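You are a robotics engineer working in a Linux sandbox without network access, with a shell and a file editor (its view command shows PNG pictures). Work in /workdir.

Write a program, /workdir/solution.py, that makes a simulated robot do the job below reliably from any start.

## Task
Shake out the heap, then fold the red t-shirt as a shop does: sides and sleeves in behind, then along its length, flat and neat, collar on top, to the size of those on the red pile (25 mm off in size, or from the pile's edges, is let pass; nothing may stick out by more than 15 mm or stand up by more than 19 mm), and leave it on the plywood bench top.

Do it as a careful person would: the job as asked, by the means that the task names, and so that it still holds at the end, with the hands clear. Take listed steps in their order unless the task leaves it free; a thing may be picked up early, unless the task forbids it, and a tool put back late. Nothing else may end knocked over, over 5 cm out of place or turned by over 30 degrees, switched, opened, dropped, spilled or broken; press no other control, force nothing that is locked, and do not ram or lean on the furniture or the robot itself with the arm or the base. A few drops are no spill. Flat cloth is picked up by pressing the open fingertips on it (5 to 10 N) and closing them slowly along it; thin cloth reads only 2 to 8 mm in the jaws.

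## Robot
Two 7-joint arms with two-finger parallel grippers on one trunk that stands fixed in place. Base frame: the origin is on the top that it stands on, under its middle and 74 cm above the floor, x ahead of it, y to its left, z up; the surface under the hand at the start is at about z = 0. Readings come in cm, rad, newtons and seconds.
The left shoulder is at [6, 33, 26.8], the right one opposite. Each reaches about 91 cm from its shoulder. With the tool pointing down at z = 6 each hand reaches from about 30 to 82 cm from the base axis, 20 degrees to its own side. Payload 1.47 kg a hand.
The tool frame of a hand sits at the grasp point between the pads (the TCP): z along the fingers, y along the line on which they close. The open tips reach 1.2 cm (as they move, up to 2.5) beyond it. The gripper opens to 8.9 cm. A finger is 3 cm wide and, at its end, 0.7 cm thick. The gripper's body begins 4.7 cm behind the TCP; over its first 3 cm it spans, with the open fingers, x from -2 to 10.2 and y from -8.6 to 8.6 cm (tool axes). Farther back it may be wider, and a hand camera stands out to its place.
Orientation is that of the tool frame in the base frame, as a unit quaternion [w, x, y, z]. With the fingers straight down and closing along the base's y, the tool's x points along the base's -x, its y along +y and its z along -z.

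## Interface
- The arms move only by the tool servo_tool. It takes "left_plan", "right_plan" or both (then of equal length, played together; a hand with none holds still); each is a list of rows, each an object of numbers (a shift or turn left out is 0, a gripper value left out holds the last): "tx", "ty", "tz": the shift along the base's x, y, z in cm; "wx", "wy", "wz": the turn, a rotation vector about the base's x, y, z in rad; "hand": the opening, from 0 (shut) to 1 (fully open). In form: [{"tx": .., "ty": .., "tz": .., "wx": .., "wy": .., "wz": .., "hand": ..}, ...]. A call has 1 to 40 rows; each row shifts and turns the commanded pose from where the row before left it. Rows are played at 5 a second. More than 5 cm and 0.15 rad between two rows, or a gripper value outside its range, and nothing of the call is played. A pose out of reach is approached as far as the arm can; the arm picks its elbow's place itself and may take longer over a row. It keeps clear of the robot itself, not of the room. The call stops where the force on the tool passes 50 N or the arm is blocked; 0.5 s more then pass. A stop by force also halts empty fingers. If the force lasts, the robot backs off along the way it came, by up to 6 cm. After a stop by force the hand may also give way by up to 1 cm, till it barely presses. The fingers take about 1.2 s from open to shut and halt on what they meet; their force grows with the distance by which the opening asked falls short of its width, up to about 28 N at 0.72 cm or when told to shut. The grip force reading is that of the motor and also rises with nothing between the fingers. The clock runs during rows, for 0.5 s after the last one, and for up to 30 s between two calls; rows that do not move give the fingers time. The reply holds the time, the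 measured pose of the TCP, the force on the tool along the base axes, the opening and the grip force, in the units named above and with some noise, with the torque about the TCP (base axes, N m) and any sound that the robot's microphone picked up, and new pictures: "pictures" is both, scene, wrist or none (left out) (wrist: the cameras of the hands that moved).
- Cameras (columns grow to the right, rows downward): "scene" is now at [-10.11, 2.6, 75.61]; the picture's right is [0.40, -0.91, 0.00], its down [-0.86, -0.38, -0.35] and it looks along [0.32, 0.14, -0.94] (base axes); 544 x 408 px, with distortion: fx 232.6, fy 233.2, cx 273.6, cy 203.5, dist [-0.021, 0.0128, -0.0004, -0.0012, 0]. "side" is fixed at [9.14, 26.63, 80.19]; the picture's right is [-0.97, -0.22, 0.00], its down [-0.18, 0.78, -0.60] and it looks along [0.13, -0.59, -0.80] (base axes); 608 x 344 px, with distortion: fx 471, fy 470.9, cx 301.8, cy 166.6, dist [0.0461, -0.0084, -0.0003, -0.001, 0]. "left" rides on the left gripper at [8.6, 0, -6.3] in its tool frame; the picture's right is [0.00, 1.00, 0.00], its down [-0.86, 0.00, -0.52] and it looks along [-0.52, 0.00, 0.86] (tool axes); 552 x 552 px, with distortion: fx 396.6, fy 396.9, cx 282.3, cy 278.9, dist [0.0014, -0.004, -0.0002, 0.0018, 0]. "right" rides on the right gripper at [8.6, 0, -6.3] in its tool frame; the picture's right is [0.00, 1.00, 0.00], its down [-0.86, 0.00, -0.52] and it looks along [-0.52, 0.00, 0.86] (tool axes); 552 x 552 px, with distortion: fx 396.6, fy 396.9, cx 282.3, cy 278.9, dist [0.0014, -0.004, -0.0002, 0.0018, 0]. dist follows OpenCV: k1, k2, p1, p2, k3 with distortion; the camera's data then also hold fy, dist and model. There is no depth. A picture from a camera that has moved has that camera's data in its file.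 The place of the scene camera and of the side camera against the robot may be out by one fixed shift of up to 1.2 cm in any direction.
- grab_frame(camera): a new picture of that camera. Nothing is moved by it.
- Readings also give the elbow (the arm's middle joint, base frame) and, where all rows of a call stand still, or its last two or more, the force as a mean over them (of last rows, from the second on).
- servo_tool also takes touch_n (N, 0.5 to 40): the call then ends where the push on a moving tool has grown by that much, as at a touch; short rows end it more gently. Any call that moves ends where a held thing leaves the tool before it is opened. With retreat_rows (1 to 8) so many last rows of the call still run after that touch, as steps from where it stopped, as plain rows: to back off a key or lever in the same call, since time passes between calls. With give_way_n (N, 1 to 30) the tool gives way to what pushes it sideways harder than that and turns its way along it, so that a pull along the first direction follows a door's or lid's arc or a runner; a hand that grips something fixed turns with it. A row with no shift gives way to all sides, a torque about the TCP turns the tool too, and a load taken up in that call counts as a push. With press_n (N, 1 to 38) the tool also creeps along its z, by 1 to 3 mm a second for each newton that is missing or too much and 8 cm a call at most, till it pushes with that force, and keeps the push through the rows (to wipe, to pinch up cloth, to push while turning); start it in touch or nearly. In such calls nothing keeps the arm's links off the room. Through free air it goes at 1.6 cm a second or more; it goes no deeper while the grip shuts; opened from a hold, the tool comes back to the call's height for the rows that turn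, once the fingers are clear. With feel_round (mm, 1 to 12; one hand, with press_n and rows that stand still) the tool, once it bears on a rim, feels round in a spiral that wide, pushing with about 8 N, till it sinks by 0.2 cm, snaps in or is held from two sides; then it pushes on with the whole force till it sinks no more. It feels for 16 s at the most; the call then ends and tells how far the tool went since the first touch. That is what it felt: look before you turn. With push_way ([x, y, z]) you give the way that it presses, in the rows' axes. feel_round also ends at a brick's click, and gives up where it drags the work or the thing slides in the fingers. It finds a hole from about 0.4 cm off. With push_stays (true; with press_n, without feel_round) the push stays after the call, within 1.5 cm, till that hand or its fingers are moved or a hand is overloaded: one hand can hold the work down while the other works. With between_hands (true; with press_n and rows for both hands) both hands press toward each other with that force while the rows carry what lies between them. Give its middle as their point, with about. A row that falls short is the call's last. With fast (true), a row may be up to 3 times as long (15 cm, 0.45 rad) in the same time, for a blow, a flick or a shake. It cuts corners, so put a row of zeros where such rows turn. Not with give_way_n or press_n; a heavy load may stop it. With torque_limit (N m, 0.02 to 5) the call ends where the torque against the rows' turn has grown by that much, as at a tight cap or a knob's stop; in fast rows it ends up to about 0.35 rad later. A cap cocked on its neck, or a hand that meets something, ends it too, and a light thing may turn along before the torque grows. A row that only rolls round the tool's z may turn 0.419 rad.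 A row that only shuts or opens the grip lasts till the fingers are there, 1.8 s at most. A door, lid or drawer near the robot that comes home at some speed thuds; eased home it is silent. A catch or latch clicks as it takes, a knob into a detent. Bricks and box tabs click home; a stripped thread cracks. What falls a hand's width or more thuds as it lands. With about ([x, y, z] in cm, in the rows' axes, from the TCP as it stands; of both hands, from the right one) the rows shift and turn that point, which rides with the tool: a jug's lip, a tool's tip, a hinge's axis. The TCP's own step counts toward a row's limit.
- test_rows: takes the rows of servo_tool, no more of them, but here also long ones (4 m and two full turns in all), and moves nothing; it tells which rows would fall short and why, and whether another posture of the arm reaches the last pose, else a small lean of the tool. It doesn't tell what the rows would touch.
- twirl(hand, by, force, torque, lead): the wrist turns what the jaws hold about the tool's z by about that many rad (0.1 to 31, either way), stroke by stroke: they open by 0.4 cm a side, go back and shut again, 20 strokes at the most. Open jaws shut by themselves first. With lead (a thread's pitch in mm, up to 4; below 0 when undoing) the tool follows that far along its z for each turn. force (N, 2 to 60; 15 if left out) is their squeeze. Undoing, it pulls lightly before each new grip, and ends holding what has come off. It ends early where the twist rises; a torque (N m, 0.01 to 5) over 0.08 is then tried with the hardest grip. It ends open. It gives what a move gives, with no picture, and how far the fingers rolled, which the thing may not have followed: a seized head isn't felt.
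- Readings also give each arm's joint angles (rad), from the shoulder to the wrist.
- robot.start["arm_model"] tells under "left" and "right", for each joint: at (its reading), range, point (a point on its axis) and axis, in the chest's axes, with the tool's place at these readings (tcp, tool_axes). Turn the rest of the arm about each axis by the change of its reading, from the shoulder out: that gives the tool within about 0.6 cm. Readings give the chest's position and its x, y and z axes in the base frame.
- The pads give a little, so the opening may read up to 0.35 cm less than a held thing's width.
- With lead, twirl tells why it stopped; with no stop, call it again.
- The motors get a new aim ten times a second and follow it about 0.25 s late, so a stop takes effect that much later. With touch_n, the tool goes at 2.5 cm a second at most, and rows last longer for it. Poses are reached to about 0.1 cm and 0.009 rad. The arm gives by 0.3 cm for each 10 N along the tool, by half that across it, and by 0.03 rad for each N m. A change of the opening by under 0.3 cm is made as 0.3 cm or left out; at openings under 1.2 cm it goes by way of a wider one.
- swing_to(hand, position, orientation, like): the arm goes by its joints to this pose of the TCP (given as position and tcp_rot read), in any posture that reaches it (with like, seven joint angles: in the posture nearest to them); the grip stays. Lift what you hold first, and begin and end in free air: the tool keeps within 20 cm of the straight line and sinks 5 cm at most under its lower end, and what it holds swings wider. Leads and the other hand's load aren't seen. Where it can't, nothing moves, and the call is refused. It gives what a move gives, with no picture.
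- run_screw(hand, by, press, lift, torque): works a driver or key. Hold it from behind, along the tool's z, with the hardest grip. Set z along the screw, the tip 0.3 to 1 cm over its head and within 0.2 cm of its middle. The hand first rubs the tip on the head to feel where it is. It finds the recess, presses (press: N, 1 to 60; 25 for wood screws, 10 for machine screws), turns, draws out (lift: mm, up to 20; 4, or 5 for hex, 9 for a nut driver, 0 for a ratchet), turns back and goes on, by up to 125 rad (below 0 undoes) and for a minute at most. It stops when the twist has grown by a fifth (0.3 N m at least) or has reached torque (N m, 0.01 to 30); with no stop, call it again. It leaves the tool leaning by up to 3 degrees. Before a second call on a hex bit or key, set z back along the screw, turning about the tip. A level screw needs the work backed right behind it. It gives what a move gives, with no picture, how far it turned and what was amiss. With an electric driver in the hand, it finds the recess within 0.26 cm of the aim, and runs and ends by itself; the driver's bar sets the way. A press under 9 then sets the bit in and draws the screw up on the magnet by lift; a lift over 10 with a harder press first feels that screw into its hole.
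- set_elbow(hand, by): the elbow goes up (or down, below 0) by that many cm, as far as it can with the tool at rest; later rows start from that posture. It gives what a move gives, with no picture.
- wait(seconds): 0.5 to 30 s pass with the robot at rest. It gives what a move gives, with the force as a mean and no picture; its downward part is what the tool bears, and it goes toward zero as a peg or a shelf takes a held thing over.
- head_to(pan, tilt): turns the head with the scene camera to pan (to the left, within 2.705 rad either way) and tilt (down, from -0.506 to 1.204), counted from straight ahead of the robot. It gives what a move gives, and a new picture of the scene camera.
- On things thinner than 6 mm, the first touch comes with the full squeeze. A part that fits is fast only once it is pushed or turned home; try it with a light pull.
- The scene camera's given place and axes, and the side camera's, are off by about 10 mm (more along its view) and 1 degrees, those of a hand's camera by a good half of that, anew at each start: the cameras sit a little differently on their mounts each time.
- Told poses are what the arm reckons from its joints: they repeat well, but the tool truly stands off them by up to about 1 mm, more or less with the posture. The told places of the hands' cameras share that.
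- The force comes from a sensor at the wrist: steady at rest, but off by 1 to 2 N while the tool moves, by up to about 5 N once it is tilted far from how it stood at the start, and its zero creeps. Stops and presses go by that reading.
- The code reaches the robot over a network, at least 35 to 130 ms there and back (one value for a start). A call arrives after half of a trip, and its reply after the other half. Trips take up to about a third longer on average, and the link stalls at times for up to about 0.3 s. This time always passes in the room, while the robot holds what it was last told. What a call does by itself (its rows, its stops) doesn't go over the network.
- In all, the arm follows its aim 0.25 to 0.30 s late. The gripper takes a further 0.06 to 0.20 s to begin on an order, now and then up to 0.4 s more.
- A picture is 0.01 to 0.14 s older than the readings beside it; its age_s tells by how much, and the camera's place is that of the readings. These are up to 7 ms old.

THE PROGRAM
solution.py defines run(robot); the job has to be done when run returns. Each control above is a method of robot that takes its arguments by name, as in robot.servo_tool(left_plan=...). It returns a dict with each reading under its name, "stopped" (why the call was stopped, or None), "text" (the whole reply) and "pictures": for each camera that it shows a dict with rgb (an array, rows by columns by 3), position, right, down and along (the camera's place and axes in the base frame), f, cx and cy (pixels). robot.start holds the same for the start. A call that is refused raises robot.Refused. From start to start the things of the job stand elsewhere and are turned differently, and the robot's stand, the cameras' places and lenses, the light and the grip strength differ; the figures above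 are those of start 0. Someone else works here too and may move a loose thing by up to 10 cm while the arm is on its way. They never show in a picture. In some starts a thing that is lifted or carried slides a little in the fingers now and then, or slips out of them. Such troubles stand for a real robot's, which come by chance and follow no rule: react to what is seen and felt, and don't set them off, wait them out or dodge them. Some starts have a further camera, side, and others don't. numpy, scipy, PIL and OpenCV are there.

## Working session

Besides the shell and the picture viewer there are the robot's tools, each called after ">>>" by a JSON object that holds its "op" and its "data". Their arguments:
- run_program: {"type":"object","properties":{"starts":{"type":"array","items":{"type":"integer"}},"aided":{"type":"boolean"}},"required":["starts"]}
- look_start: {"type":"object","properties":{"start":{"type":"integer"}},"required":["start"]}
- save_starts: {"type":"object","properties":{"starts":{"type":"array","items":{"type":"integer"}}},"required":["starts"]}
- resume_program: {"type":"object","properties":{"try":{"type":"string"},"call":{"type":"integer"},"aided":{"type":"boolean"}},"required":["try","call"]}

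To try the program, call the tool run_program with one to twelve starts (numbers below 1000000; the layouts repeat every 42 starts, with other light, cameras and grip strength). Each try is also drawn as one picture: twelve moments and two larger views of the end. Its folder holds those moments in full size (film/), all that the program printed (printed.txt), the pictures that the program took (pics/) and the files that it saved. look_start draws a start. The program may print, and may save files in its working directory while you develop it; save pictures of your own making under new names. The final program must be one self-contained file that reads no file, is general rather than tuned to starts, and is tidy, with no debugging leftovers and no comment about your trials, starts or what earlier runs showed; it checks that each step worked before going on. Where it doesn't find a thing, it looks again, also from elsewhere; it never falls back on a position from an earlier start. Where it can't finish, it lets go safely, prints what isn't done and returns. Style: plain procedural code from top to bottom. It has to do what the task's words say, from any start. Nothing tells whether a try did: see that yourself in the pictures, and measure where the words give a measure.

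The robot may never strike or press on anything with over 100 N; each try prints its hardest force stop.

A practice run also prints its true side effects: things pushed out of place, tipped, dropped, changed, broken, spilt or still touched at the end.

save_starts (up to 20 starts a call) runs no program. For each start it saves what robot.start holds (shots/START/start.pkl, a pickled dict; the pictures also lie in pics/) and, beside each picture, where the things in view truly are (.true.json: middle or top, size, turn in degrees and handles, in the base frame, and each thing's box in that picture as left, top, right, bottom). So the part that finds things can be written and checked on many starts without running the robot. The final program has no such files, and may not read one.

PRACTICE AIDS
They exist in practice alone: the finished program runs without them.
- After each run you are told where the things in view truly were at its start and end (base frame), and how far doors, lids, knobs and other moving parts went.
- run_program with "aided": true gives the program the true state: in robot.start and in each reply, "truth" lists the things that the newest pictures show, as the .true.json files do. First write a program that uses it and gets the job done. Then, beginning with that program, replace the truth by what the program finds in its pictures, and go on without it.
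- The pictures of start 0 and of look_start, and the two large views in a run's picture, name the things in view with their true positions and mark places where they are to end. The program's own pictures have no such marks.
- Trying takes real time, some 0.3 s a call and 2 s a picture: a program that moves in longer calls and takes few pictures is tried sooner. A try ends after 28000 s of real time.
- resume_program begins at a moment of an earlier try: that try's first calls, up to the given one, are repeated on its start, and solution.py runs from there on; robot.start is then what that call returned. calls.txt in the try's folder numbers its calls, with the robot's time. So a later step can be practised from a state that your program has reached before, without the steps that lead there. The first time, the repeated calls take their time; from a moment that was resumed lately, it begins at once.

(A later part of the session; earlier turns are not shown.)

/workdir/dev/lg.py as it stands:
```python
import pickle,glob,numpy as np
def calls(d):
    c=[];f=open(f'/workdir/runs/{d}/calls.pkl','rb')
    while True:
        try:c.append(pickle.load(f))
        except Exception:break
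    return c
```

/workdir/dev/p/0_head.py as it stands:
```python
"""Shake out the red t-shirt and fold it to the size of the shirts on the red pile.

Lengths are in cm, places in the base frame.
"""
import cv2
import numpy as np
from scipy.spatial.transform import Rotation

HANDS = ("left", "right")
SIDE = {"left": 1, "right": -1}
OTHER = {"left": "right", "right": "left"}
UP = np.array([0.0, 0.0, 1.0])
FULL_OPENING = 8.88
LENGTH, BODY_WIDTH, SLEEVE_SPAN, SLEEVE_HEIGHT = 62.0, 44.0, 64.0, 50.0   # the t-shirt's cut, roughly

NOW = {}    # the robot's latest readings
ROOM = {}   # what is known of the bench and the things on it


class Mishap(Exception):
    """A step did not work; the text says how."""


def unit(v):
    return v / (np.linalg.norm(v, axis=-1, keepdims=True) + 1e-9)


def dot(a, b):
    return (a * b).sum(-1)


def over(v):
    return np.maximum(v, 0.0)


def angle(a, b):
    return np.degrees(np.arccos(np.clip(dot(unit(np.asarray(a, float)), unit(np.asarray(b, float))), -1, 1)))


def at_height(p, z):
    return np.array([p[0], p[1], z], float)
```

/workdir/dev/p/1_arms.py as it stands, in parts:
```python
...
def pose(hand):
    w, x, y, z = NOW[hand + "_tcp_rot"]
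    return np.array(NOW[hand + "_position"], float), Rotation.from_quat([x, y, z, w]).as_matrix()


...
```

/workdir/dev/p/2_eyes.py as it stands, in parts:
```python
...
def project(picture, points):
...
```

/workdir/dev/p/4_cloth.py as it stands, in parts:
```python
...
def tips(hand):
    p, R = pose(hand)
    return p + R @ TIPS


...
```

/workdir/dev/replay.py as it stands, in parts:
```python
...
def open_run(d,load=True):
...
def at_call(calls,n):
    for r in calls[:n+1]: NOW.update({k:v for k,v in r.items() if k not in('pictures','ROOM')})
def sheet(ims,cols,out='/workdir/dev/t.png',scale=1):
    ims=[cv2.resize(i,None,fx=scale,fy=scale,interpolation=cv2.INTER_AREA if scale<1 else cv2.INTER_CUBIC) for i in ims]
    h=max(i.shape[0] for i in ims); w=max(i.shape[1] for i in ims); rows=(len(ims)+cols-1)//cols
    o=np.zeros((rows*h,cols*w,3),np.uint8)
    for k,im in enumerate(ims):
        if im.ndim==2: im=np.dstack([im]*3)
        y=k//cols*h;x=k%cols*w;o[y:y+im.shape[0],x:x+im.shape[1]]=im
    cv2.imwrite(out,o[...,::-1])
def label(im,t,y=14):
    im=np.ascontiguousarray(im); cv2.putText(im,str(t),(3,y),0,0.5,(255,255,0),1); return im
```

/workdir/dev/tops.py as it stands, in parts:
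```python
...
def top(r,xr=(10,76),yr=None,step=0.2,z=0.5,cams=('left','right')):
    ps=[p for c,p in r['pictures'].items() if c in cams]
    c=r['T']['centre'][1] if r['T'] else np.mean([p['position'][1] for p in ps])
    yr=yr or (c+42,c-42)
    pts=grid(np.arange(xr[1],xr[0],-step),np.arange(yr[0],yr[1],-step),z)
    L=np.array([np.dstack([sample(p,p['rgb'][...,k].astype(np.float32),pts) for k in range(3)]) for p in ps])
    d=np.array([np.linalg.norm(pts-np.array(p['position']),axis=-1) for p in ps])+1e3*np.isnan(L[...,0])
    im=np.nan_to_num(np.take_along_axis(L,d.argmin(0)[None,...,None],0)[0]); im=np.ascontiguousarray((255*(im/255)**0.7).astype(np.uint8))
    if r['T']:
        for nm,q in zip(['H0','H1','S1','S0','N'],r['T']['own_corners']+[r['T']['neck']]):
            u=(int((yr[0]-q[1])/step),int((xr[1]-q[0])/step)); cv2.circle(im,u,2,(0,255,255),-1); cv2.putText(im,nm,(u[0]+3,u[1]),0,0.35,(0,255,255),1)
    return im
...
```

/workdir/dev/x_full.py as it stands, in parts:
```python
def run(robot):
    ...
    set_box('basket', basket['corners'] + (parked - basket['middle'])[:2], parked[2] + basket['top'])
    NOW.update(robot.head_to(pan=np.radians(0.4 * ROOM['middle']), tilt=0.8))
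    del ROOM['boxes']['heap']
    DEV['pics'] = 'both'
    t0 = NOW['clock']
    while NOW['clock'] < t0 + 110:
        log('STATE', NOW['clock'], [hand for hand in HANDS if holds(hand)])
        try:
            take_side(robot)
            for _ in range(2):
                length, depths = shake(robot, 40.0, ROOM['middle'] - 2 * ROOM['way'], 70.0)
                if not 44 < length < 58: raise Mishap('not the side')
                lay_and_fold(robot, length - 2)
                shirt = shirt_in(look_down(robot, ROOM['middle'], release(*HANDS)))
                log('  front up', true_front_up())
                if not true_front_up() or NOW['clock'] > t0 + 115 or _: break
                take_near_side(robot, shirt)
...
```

View /workdir/dev/t.png

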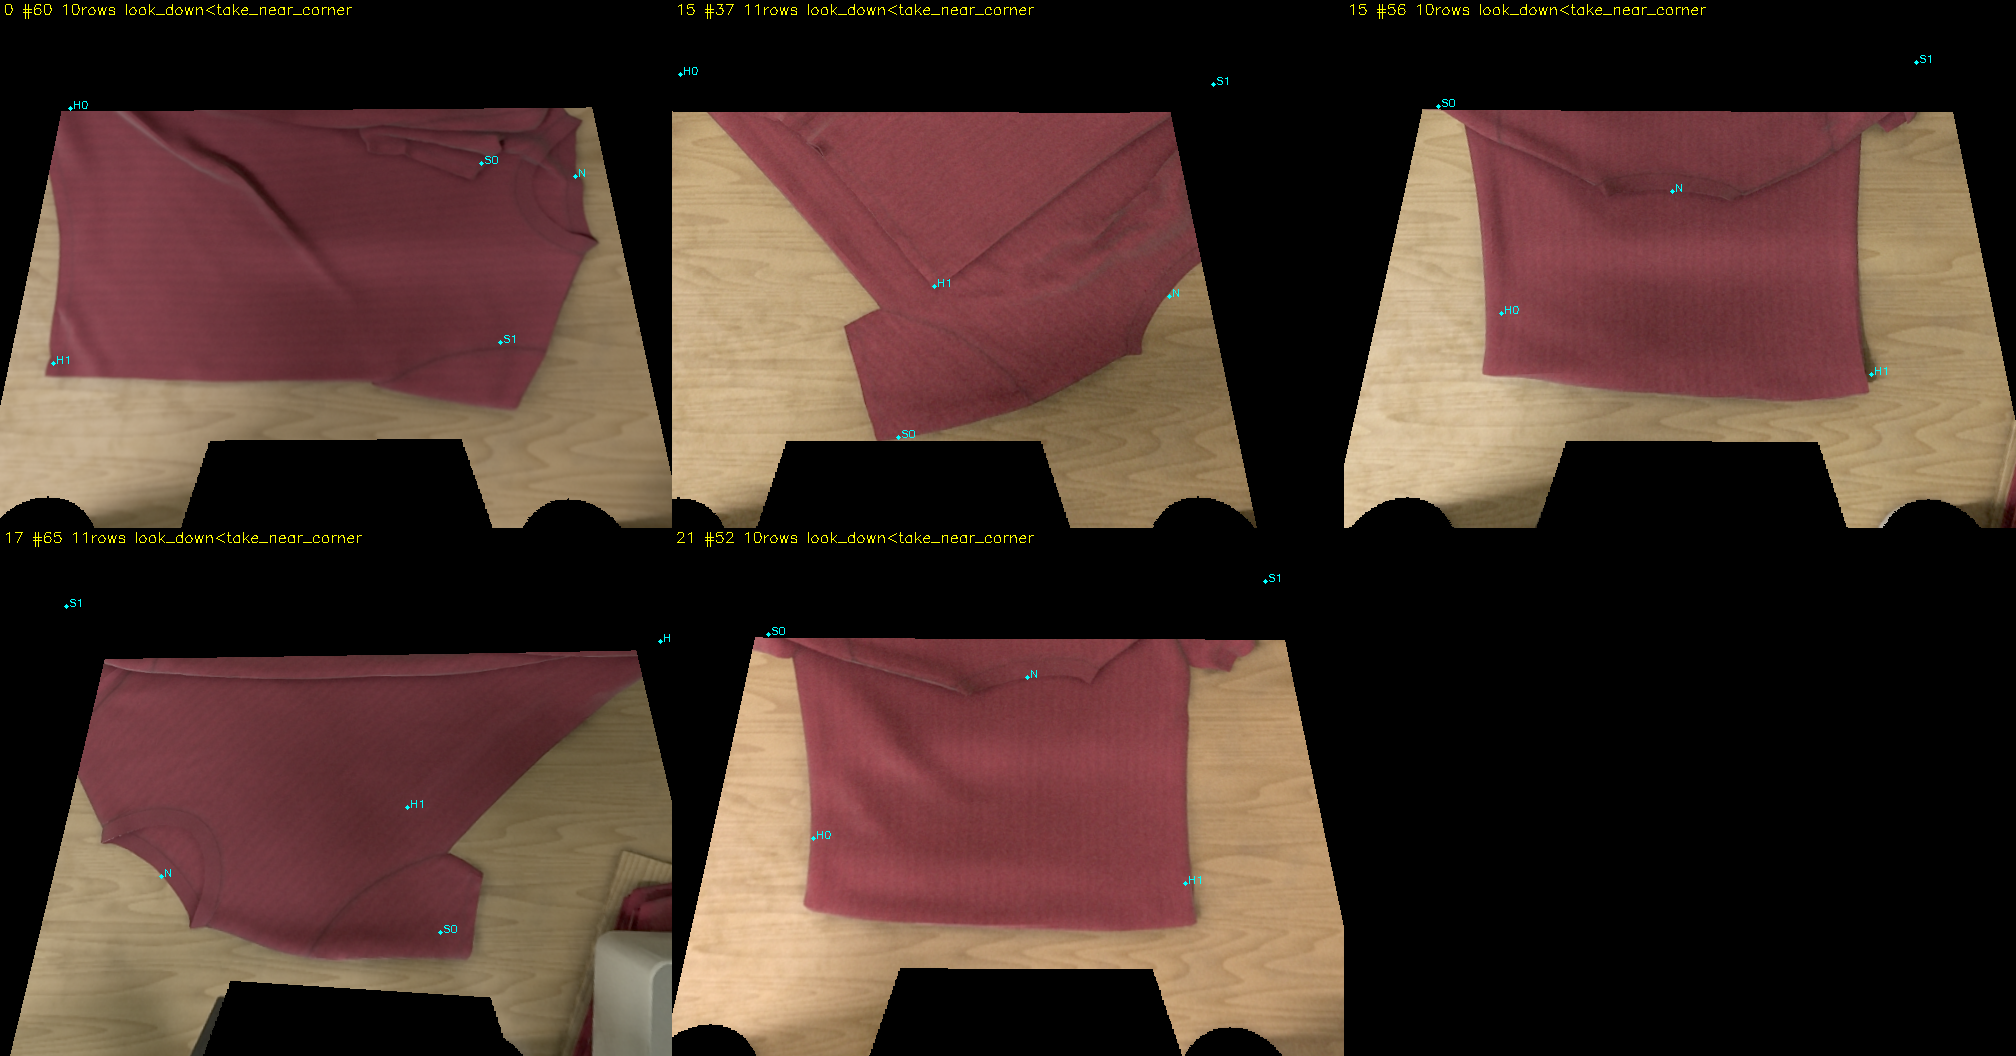

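```bash
cd /workdir; export OPENBLAS_NUM_THREADS=1; cat > dev/corners.py <<'E'
"""python3 dev/corners.py RUN TAG starts...: top views at the look_at calls with the place where the hand then pinched"""
__name__='m'; exec(open('/workdir/dev/tops.py').read())
ims=[]; step=float(os.environ.get('STEP',0.25)); XR=(8,68)
for s in sys.argv[3:]:
    calls=open_run(f'{sys.argv[1]}_start{s}')
    for r in calls:
        if sys.argv[2] in r['tag'] and 'look' in r['tag'] and r['pictures']:
            at_call(calls,r['n']); c=np.mean([p['position'][1] for k,p in r['pictures'].items() if k in HANDS]); yr=(c+38,c-38)
            im=top(r,XR,yr,step); t=''
            nx=[q for q in calls[r['n']+1:r['n']+5] if 'pinch' in q['tag'] and 'elbow' not in q['tag']][:2]
            if len(nx)==2:
                at_call(calls,nx[0]['n'])
                for h in HANDS:
                    if tips(h)[2]<4:
                        p,R=pose(h); a,b=[tips(h)+k*R[:,1]*NOW[h+'_grip_width']/2 for k in (1,-1)]
                        cv2.line(im,*[(int((yr[0]-q[1])/step),int((XR[1]-q[0])/step)) for q in (a,b)],(255,255,255),2); t+=f" {nx[1][h+'_grip_width']}/{nx[1][h+'_grasp_force']}"
            ims.append(label(im,f'{s} #{r["n"]}{t}'))
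sheet(ims,int(os.environ.get('COLS',6)))
E
python3 dev/corners.py 012 take_lowest 0 1 2 15 17 21 5 6 11 19 23 39
```

```text
(no output)
```

View /workdir/dev/t.png

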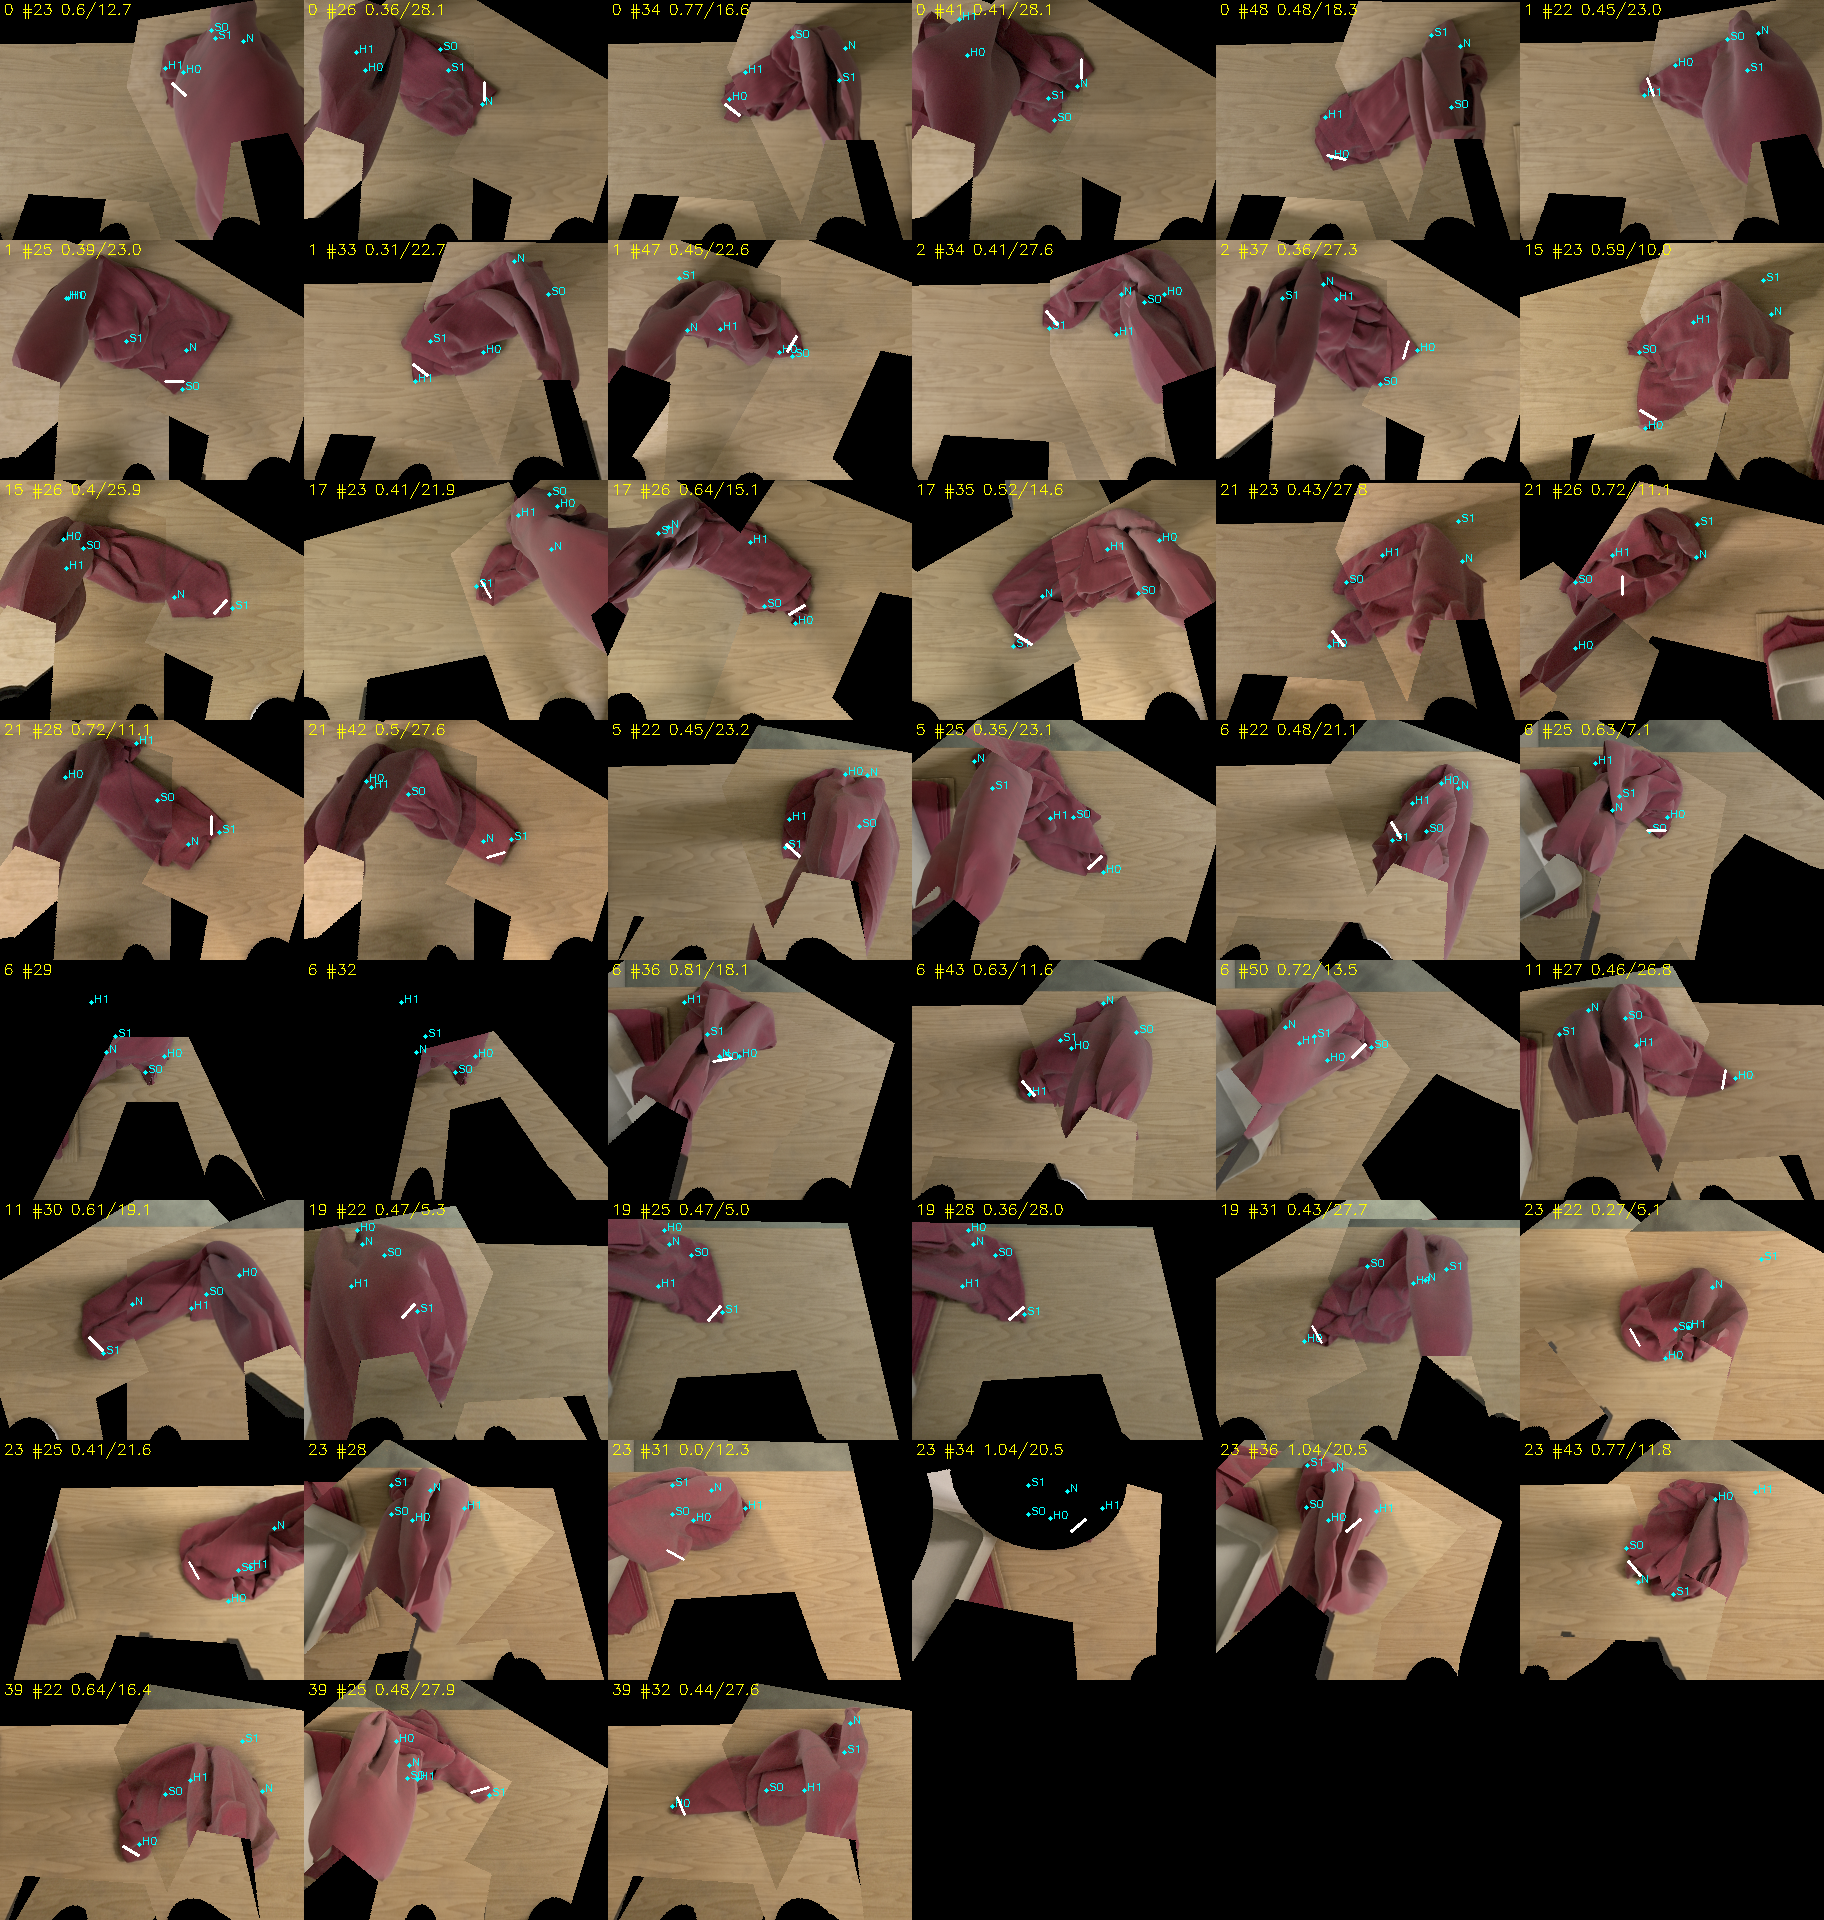

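```bash
cd /workdir; export OPENBLAS_NUM_THREADS=1; STEP=0.2 COLS=5 python3 dev/corners.py 012 change_grip 0 1 2 15 17 21 5 6 11 19 23 39; python3 - <<'E'
import sys; sys.path.insert(0,'/workdir/dev')
from lg import *
for s in (0,1,2,15,17,21,5,6,11,19,23,39):
    c=calls(f'012_start{s}'); o=[]
    for i,r in enumerate(c):
        a=r.get('args') or {}
        if a.get('press_n'):
            for h in ('left','right'):
                if h+'_plan' in a:
                    nx=c[min(i+1,len(c)-1)]
                    o.append(f"{r[h+'_grip_width']}/{r[h+'_grasp_force']:.0f}>{nx.get(h+'_grasp_force',0):.0f}({r['clock']-c[i-1]['clock']:.1f})")
    print(s,' '.join(o))
E
```

```text
0 0.91/27>23(3.1) 0.6/13>29(6.2) 0.36/28>28(3.3) 0.77/17>15(2.9) 0.41/28>28(3.5) 0.48/18>18(3.1) 0.79/10>9(6.3)
1 0.76/20>18(3.0) 0.45/23>23(3.0) 0.39/23>24(2.8) 0.31/23>23(3.3) 0.64/12>13(2.7) 0.45/23>23(2.9)
2 0.0/23>23(2.3) 1.03/28>22(3.1) 0.41/28>28(3.4) 0.36/27>28(2.9) 0.43/28>28(3.3) 0.6/12>28(6.3) 0.41/28>28(6.3) 0.55/20>18(6.3) 0.29/11>10(6.3)
15 0.73/20>17(3.2) 0.59/10>26(6.3) 0.4/26>25(2.8) 0.35/25>26(3.0) 0.44/26>26(3.3) 0.48/17>16(3.2) 0.48/17>17(3.2) 0.73/16>15(3.4) 0.77/23>21(3.4)
17 1.07/22>17(3.0) 0.41/22>22(3.3) 0.64/15>15(3.0) 0.52/15>14(3.1) 0.49/7>0(6.3) 0.43/14>14(2.6) 0.35/22>22(6.3) 0.55/4>4(6.3)
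21 0.72/24>20(3.1) 0.43/28>28(3.1) 0.72/11>10(6.3) 0.4/28>28(2.3) 0.5/28>28(2.9) 0.22/28>28(3.1) 0.36/28>28(3.2) 0.76/25>24(3.2)
5 1.02/22>15(3.8) 0.45/23>23(3.2) 0.35/23>23(2.8) 0.51/15>15(2.8) 0.48/23>23(2.7) 0.77/20>17(2.7) 0.35/23>22(3.6) 0.7/22>20(3.6)
6 1.23/21>20(3.4) 0.48/21>21(2.9) 0.63/7>0(6.3) 0.0/18>0(2.2) 0.0/17>16(2.1) 0.81/18>15(2.6) 0.63/12>20(2.9) 0.72/14>15(2.7)
11 0.0/22>22(2.4) 0.68/11>27(6.2) 0.46/27>27(3.0) 0.61/19>19(3.1) 0.34/27>27(3.0) 0.42/27>28(3.2) 0.23/27>27(3.3) 0.46/17>28(3.3) 0.76/25>22(3.4) 0.72/16>14(3.4)
19 0.79/22>16(3.3) 0.47/5>0(6.3) 0.47/5>0(6.2) 0.36/28>28(3.2) 0.43/28>28(3.3) 0.43/28>28(2.7) 0.47/28>27(3.1) 0.43/27>28(3.1)
23 0.59/13>22(3.0) 0.27/5>0(6.2) 0.41/22>22(3.2) 0.0/12>0(2.0) 0.0/12>0(2.2) 1.04/20>22(3.2) 0.77/12>10(6.2)
39 0.72/22>19(3.3) 0.64/16>28(3.0) 0.48/28>28(3.1) 0.44/28>28(3.1) 0.52/4>0(6.2) 0.44/18>17(2.8) 0.52/7>0(6.3) 0.44/28>27(3.4) 0.4/28>28(3.0) 0.36/28>28(3.0) 0.72/17>16(3.3) 0.76/23>20(3.3)
```

View /workdir/dev/t.png

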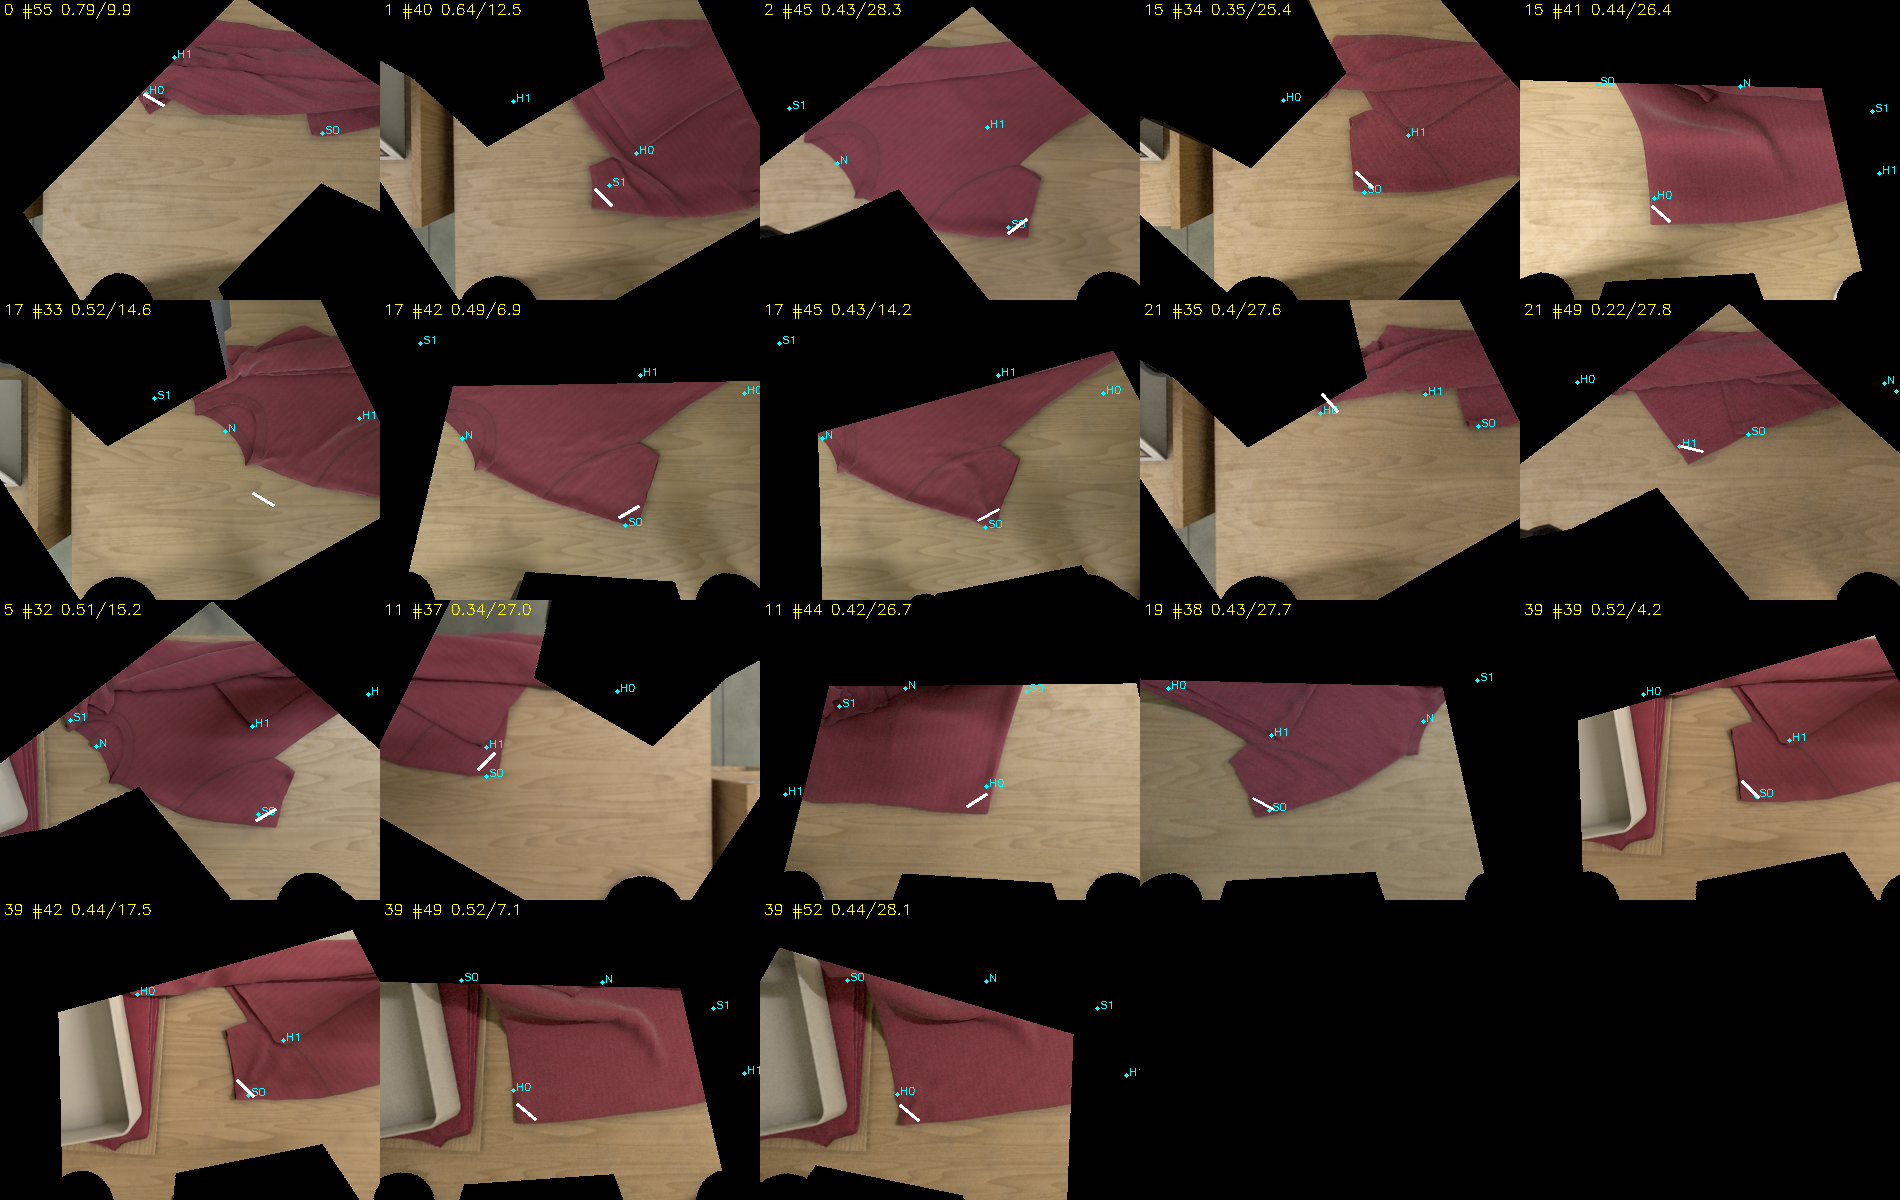

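```bash
cd /workdir; export OPENBLAS_NUM_THREADS=1; cat > /tmp/a.py <<'E'
__name__='m'; exec(open('/workdir/dev/tops.py').read())
ims=[]
for s in (0,1,2,15,17,21,5,6,11,19,23,39):
    calls=open_run(f'012_start{s}')
    for r in calls:
        if r['tag'].startswith('5rows shake') and 'take_side' in r['tag'] and 'scene' in r['pictures']:
            p=r['pictures']['scene']; at_call(calls,r['n']); c=(tips('left')+tips('right'))/2
            pts=np.stack(np.broadcast_arrays(45.0,c[1]-np.arange(-45,45,.3)[None],np.arange(64,4,-.3)[:,None]),-1)
            uv=project(p,pts).astype(np.float32); im=cv2.remap(p['rgb'],uv[...,0],uv[...,1],1); im=(255*(im/255)**.6).astype(np.uint8)
            for nm,q in zip(['H0','H1','S1','S0','N'],r['T']['own_corners']+[r['T']['neck']]):
                u=(int((c[1]+45-q[1])/.3),int((64-q[2])/.3)); cv2.putText(im,nm,u,0,0.35,(0,255,255),1)
            ims.append(label(im,f'{s} #{r["n"]} {np.linalg.norm(tips("left")-tips("right")):.0f}',195))
sheet(ims,6)
E
python3 /tmp/a.py; grep -h -A3 'rows look_down' runs/012_start{2,5,17,19,39,11}/log.txt | grep '  T' | grep -oE 'open.*' | tr '\n' ';'
```

```text
open 0.12 top 14.1 ;open 0.12 top 14.1 ;open 0.58 top 5.1 ;open 0.44 top 4.4 ;open 0.21 top 8.1 ;open 0.13 top 14.1 ;open 0.57 top 4.7 ;open 0.48 top 5.1 ;open 0.31 top 4.8 ;open 0.12 top 14.1 ;open 0.49 top 4.8 ;open 0.12 top 13.1 ;open 0.53 top 5.5 ;open 0.12 top 13.1 ;open 0.51 top 5.7 ;open 0.43 top 5.7 ;open 0.28 top 5.7 ;open 0.13 top 14.1 ;open 0.13 top 11.6 ;open 0.47 top 5.8 ;open 0.37 top 7.1 ;open 0.2 top 9.2 ;
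```

View /workdir/dev/t.png

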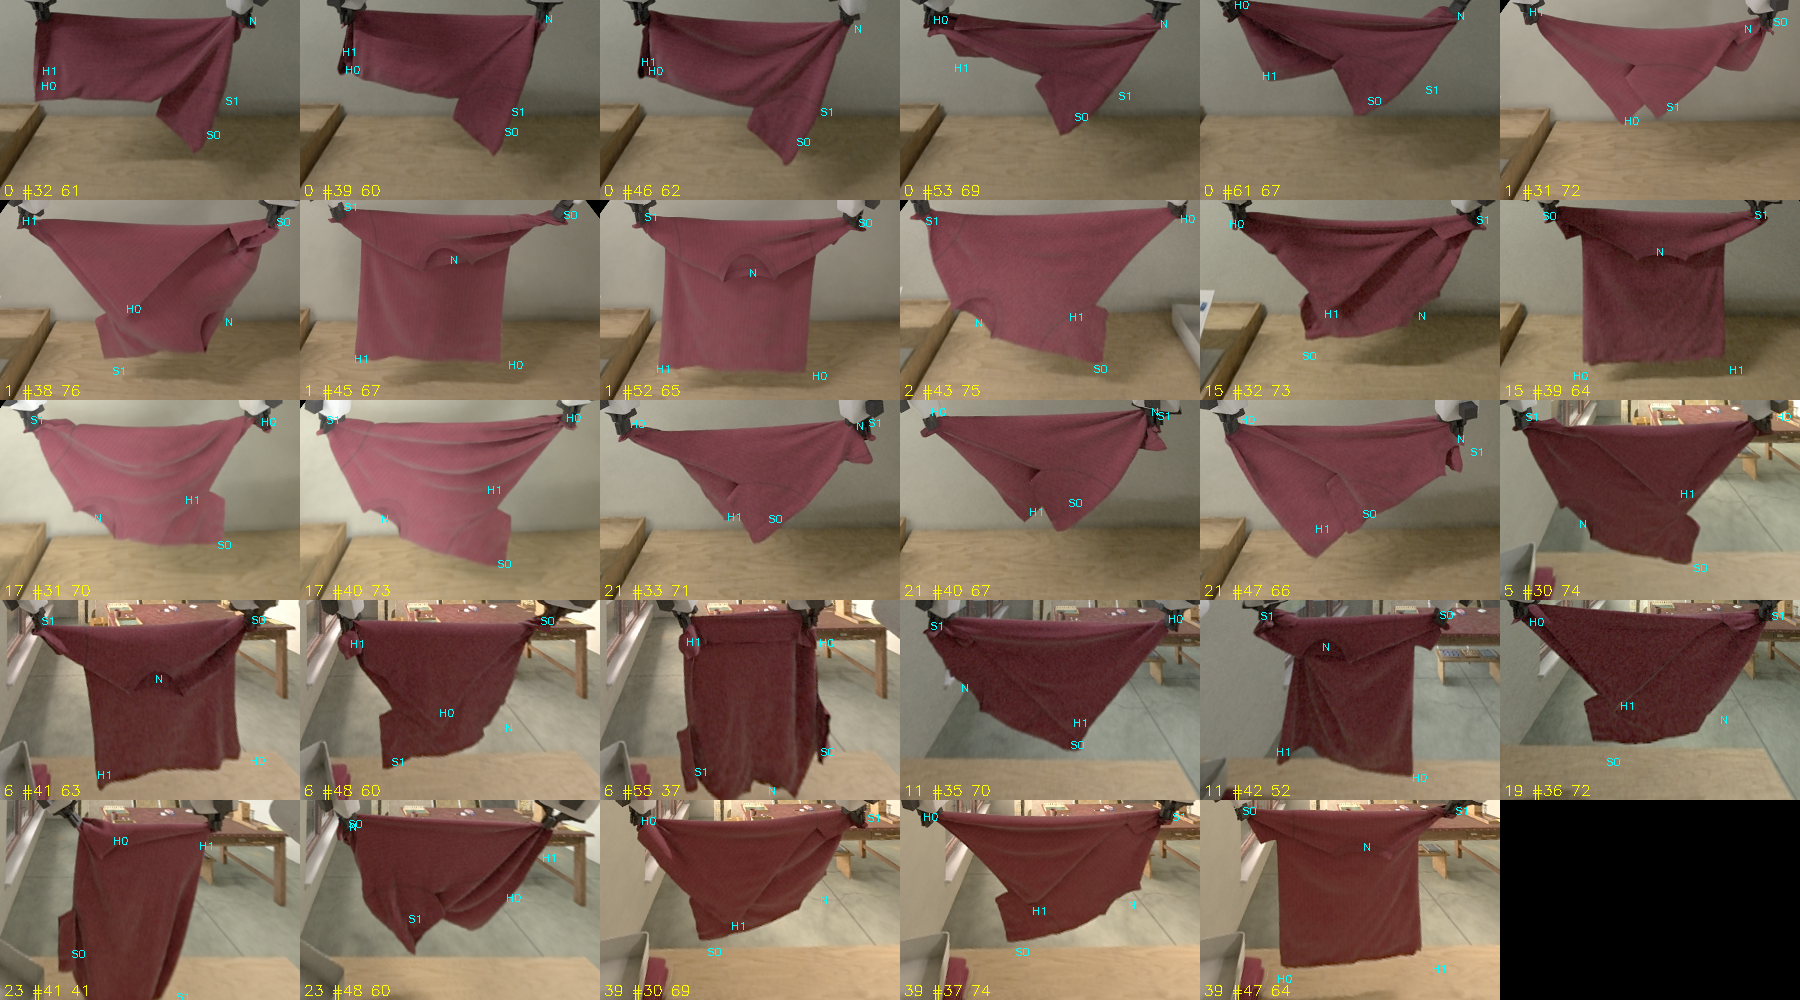

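```bash
cd /workdir; ls; ls dev dev/p; wc -l dev/p/*.py dev/*.py; cat dev/mk.sh dev/mm.sh
```

```text
dev
pics
runs
shots
solution.py
start0
dev:
base.py
col.py
corners.py
devhead.py
e1.py
e2.py
e3.py
fitnull.py
gaps.py
kin.py
lg.py
lib0.py
lib1.py
looks.py
mk.sh
mm.sh
mock.py
mock0.py
mont.py
old_4_cloth.py
p
patch_full.py
patch_survey.py
replay.py
scenes0.png
scenes16.png
scenes32.png
summ.py
t.png
t1.py
tops.py
x_full.py
x_pinch.py
x_survey.py

dev/p:
0_head.py
1_arms.py
2_eyes.py
3_survey.py
4_cloth.py
    42 dev/p/0_head.py
   275 dev/p/1_arms.py
   123 dev/p/2_eyes.py
   174 dev/p/3_survey.py
   292 dev/p/4_cloth.py
   169 dev/base.py
    17 dev/col.py
    18 dev/corners.py
    61 dev/devhead.py
    19 dev/e1.py
    23 dev/e2.py
    92 dev/e3.py
    40 dev/fitnull.py
    10 dev/gaps.py
    44 dev/kin.py
     7 dev/lg.py
    60 dev/lib0.py
    47 dev/lib1.py
     7 dev/looks.py
    99 dev/mock.py
    32 dev/mock0.py
    12 dev/mont.py
   279 dev/old_4_cloth.py
    45 dev/patch_full.py
    15 dev/patch_survey.py
    35 dev/replay.py
    17 dev/summ.py
    15 dev/t1.py
    25 dev/tops.py
    49 dev/x_full.py
    30 dev/x_pinch.py
    14 dev/x_survey.py
  2187 total
#!/bin/bash
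# dev/mk.sh tail.py  -> solution.py with the dev logging
cd /workdir; cat dev/p/0_head.py dev/devhead.py dev/p/[1-8]_*.py "$@" > solution.py
#!/bin/bash
cd /workdir; for s in "$@"; do echo "== $s"; timeout 200 python3 dev/mock.py $s /workdir/dev/patch_full.py 2>&1 | tail -3; grep -E '!!|WARN|MISHAP' /tmp/mock/log.txt | sed "s/'//g" | cut -c1-170| head -${N:-14}; grep '^#' /tmp/mock/log.txt | tail -1; done
```

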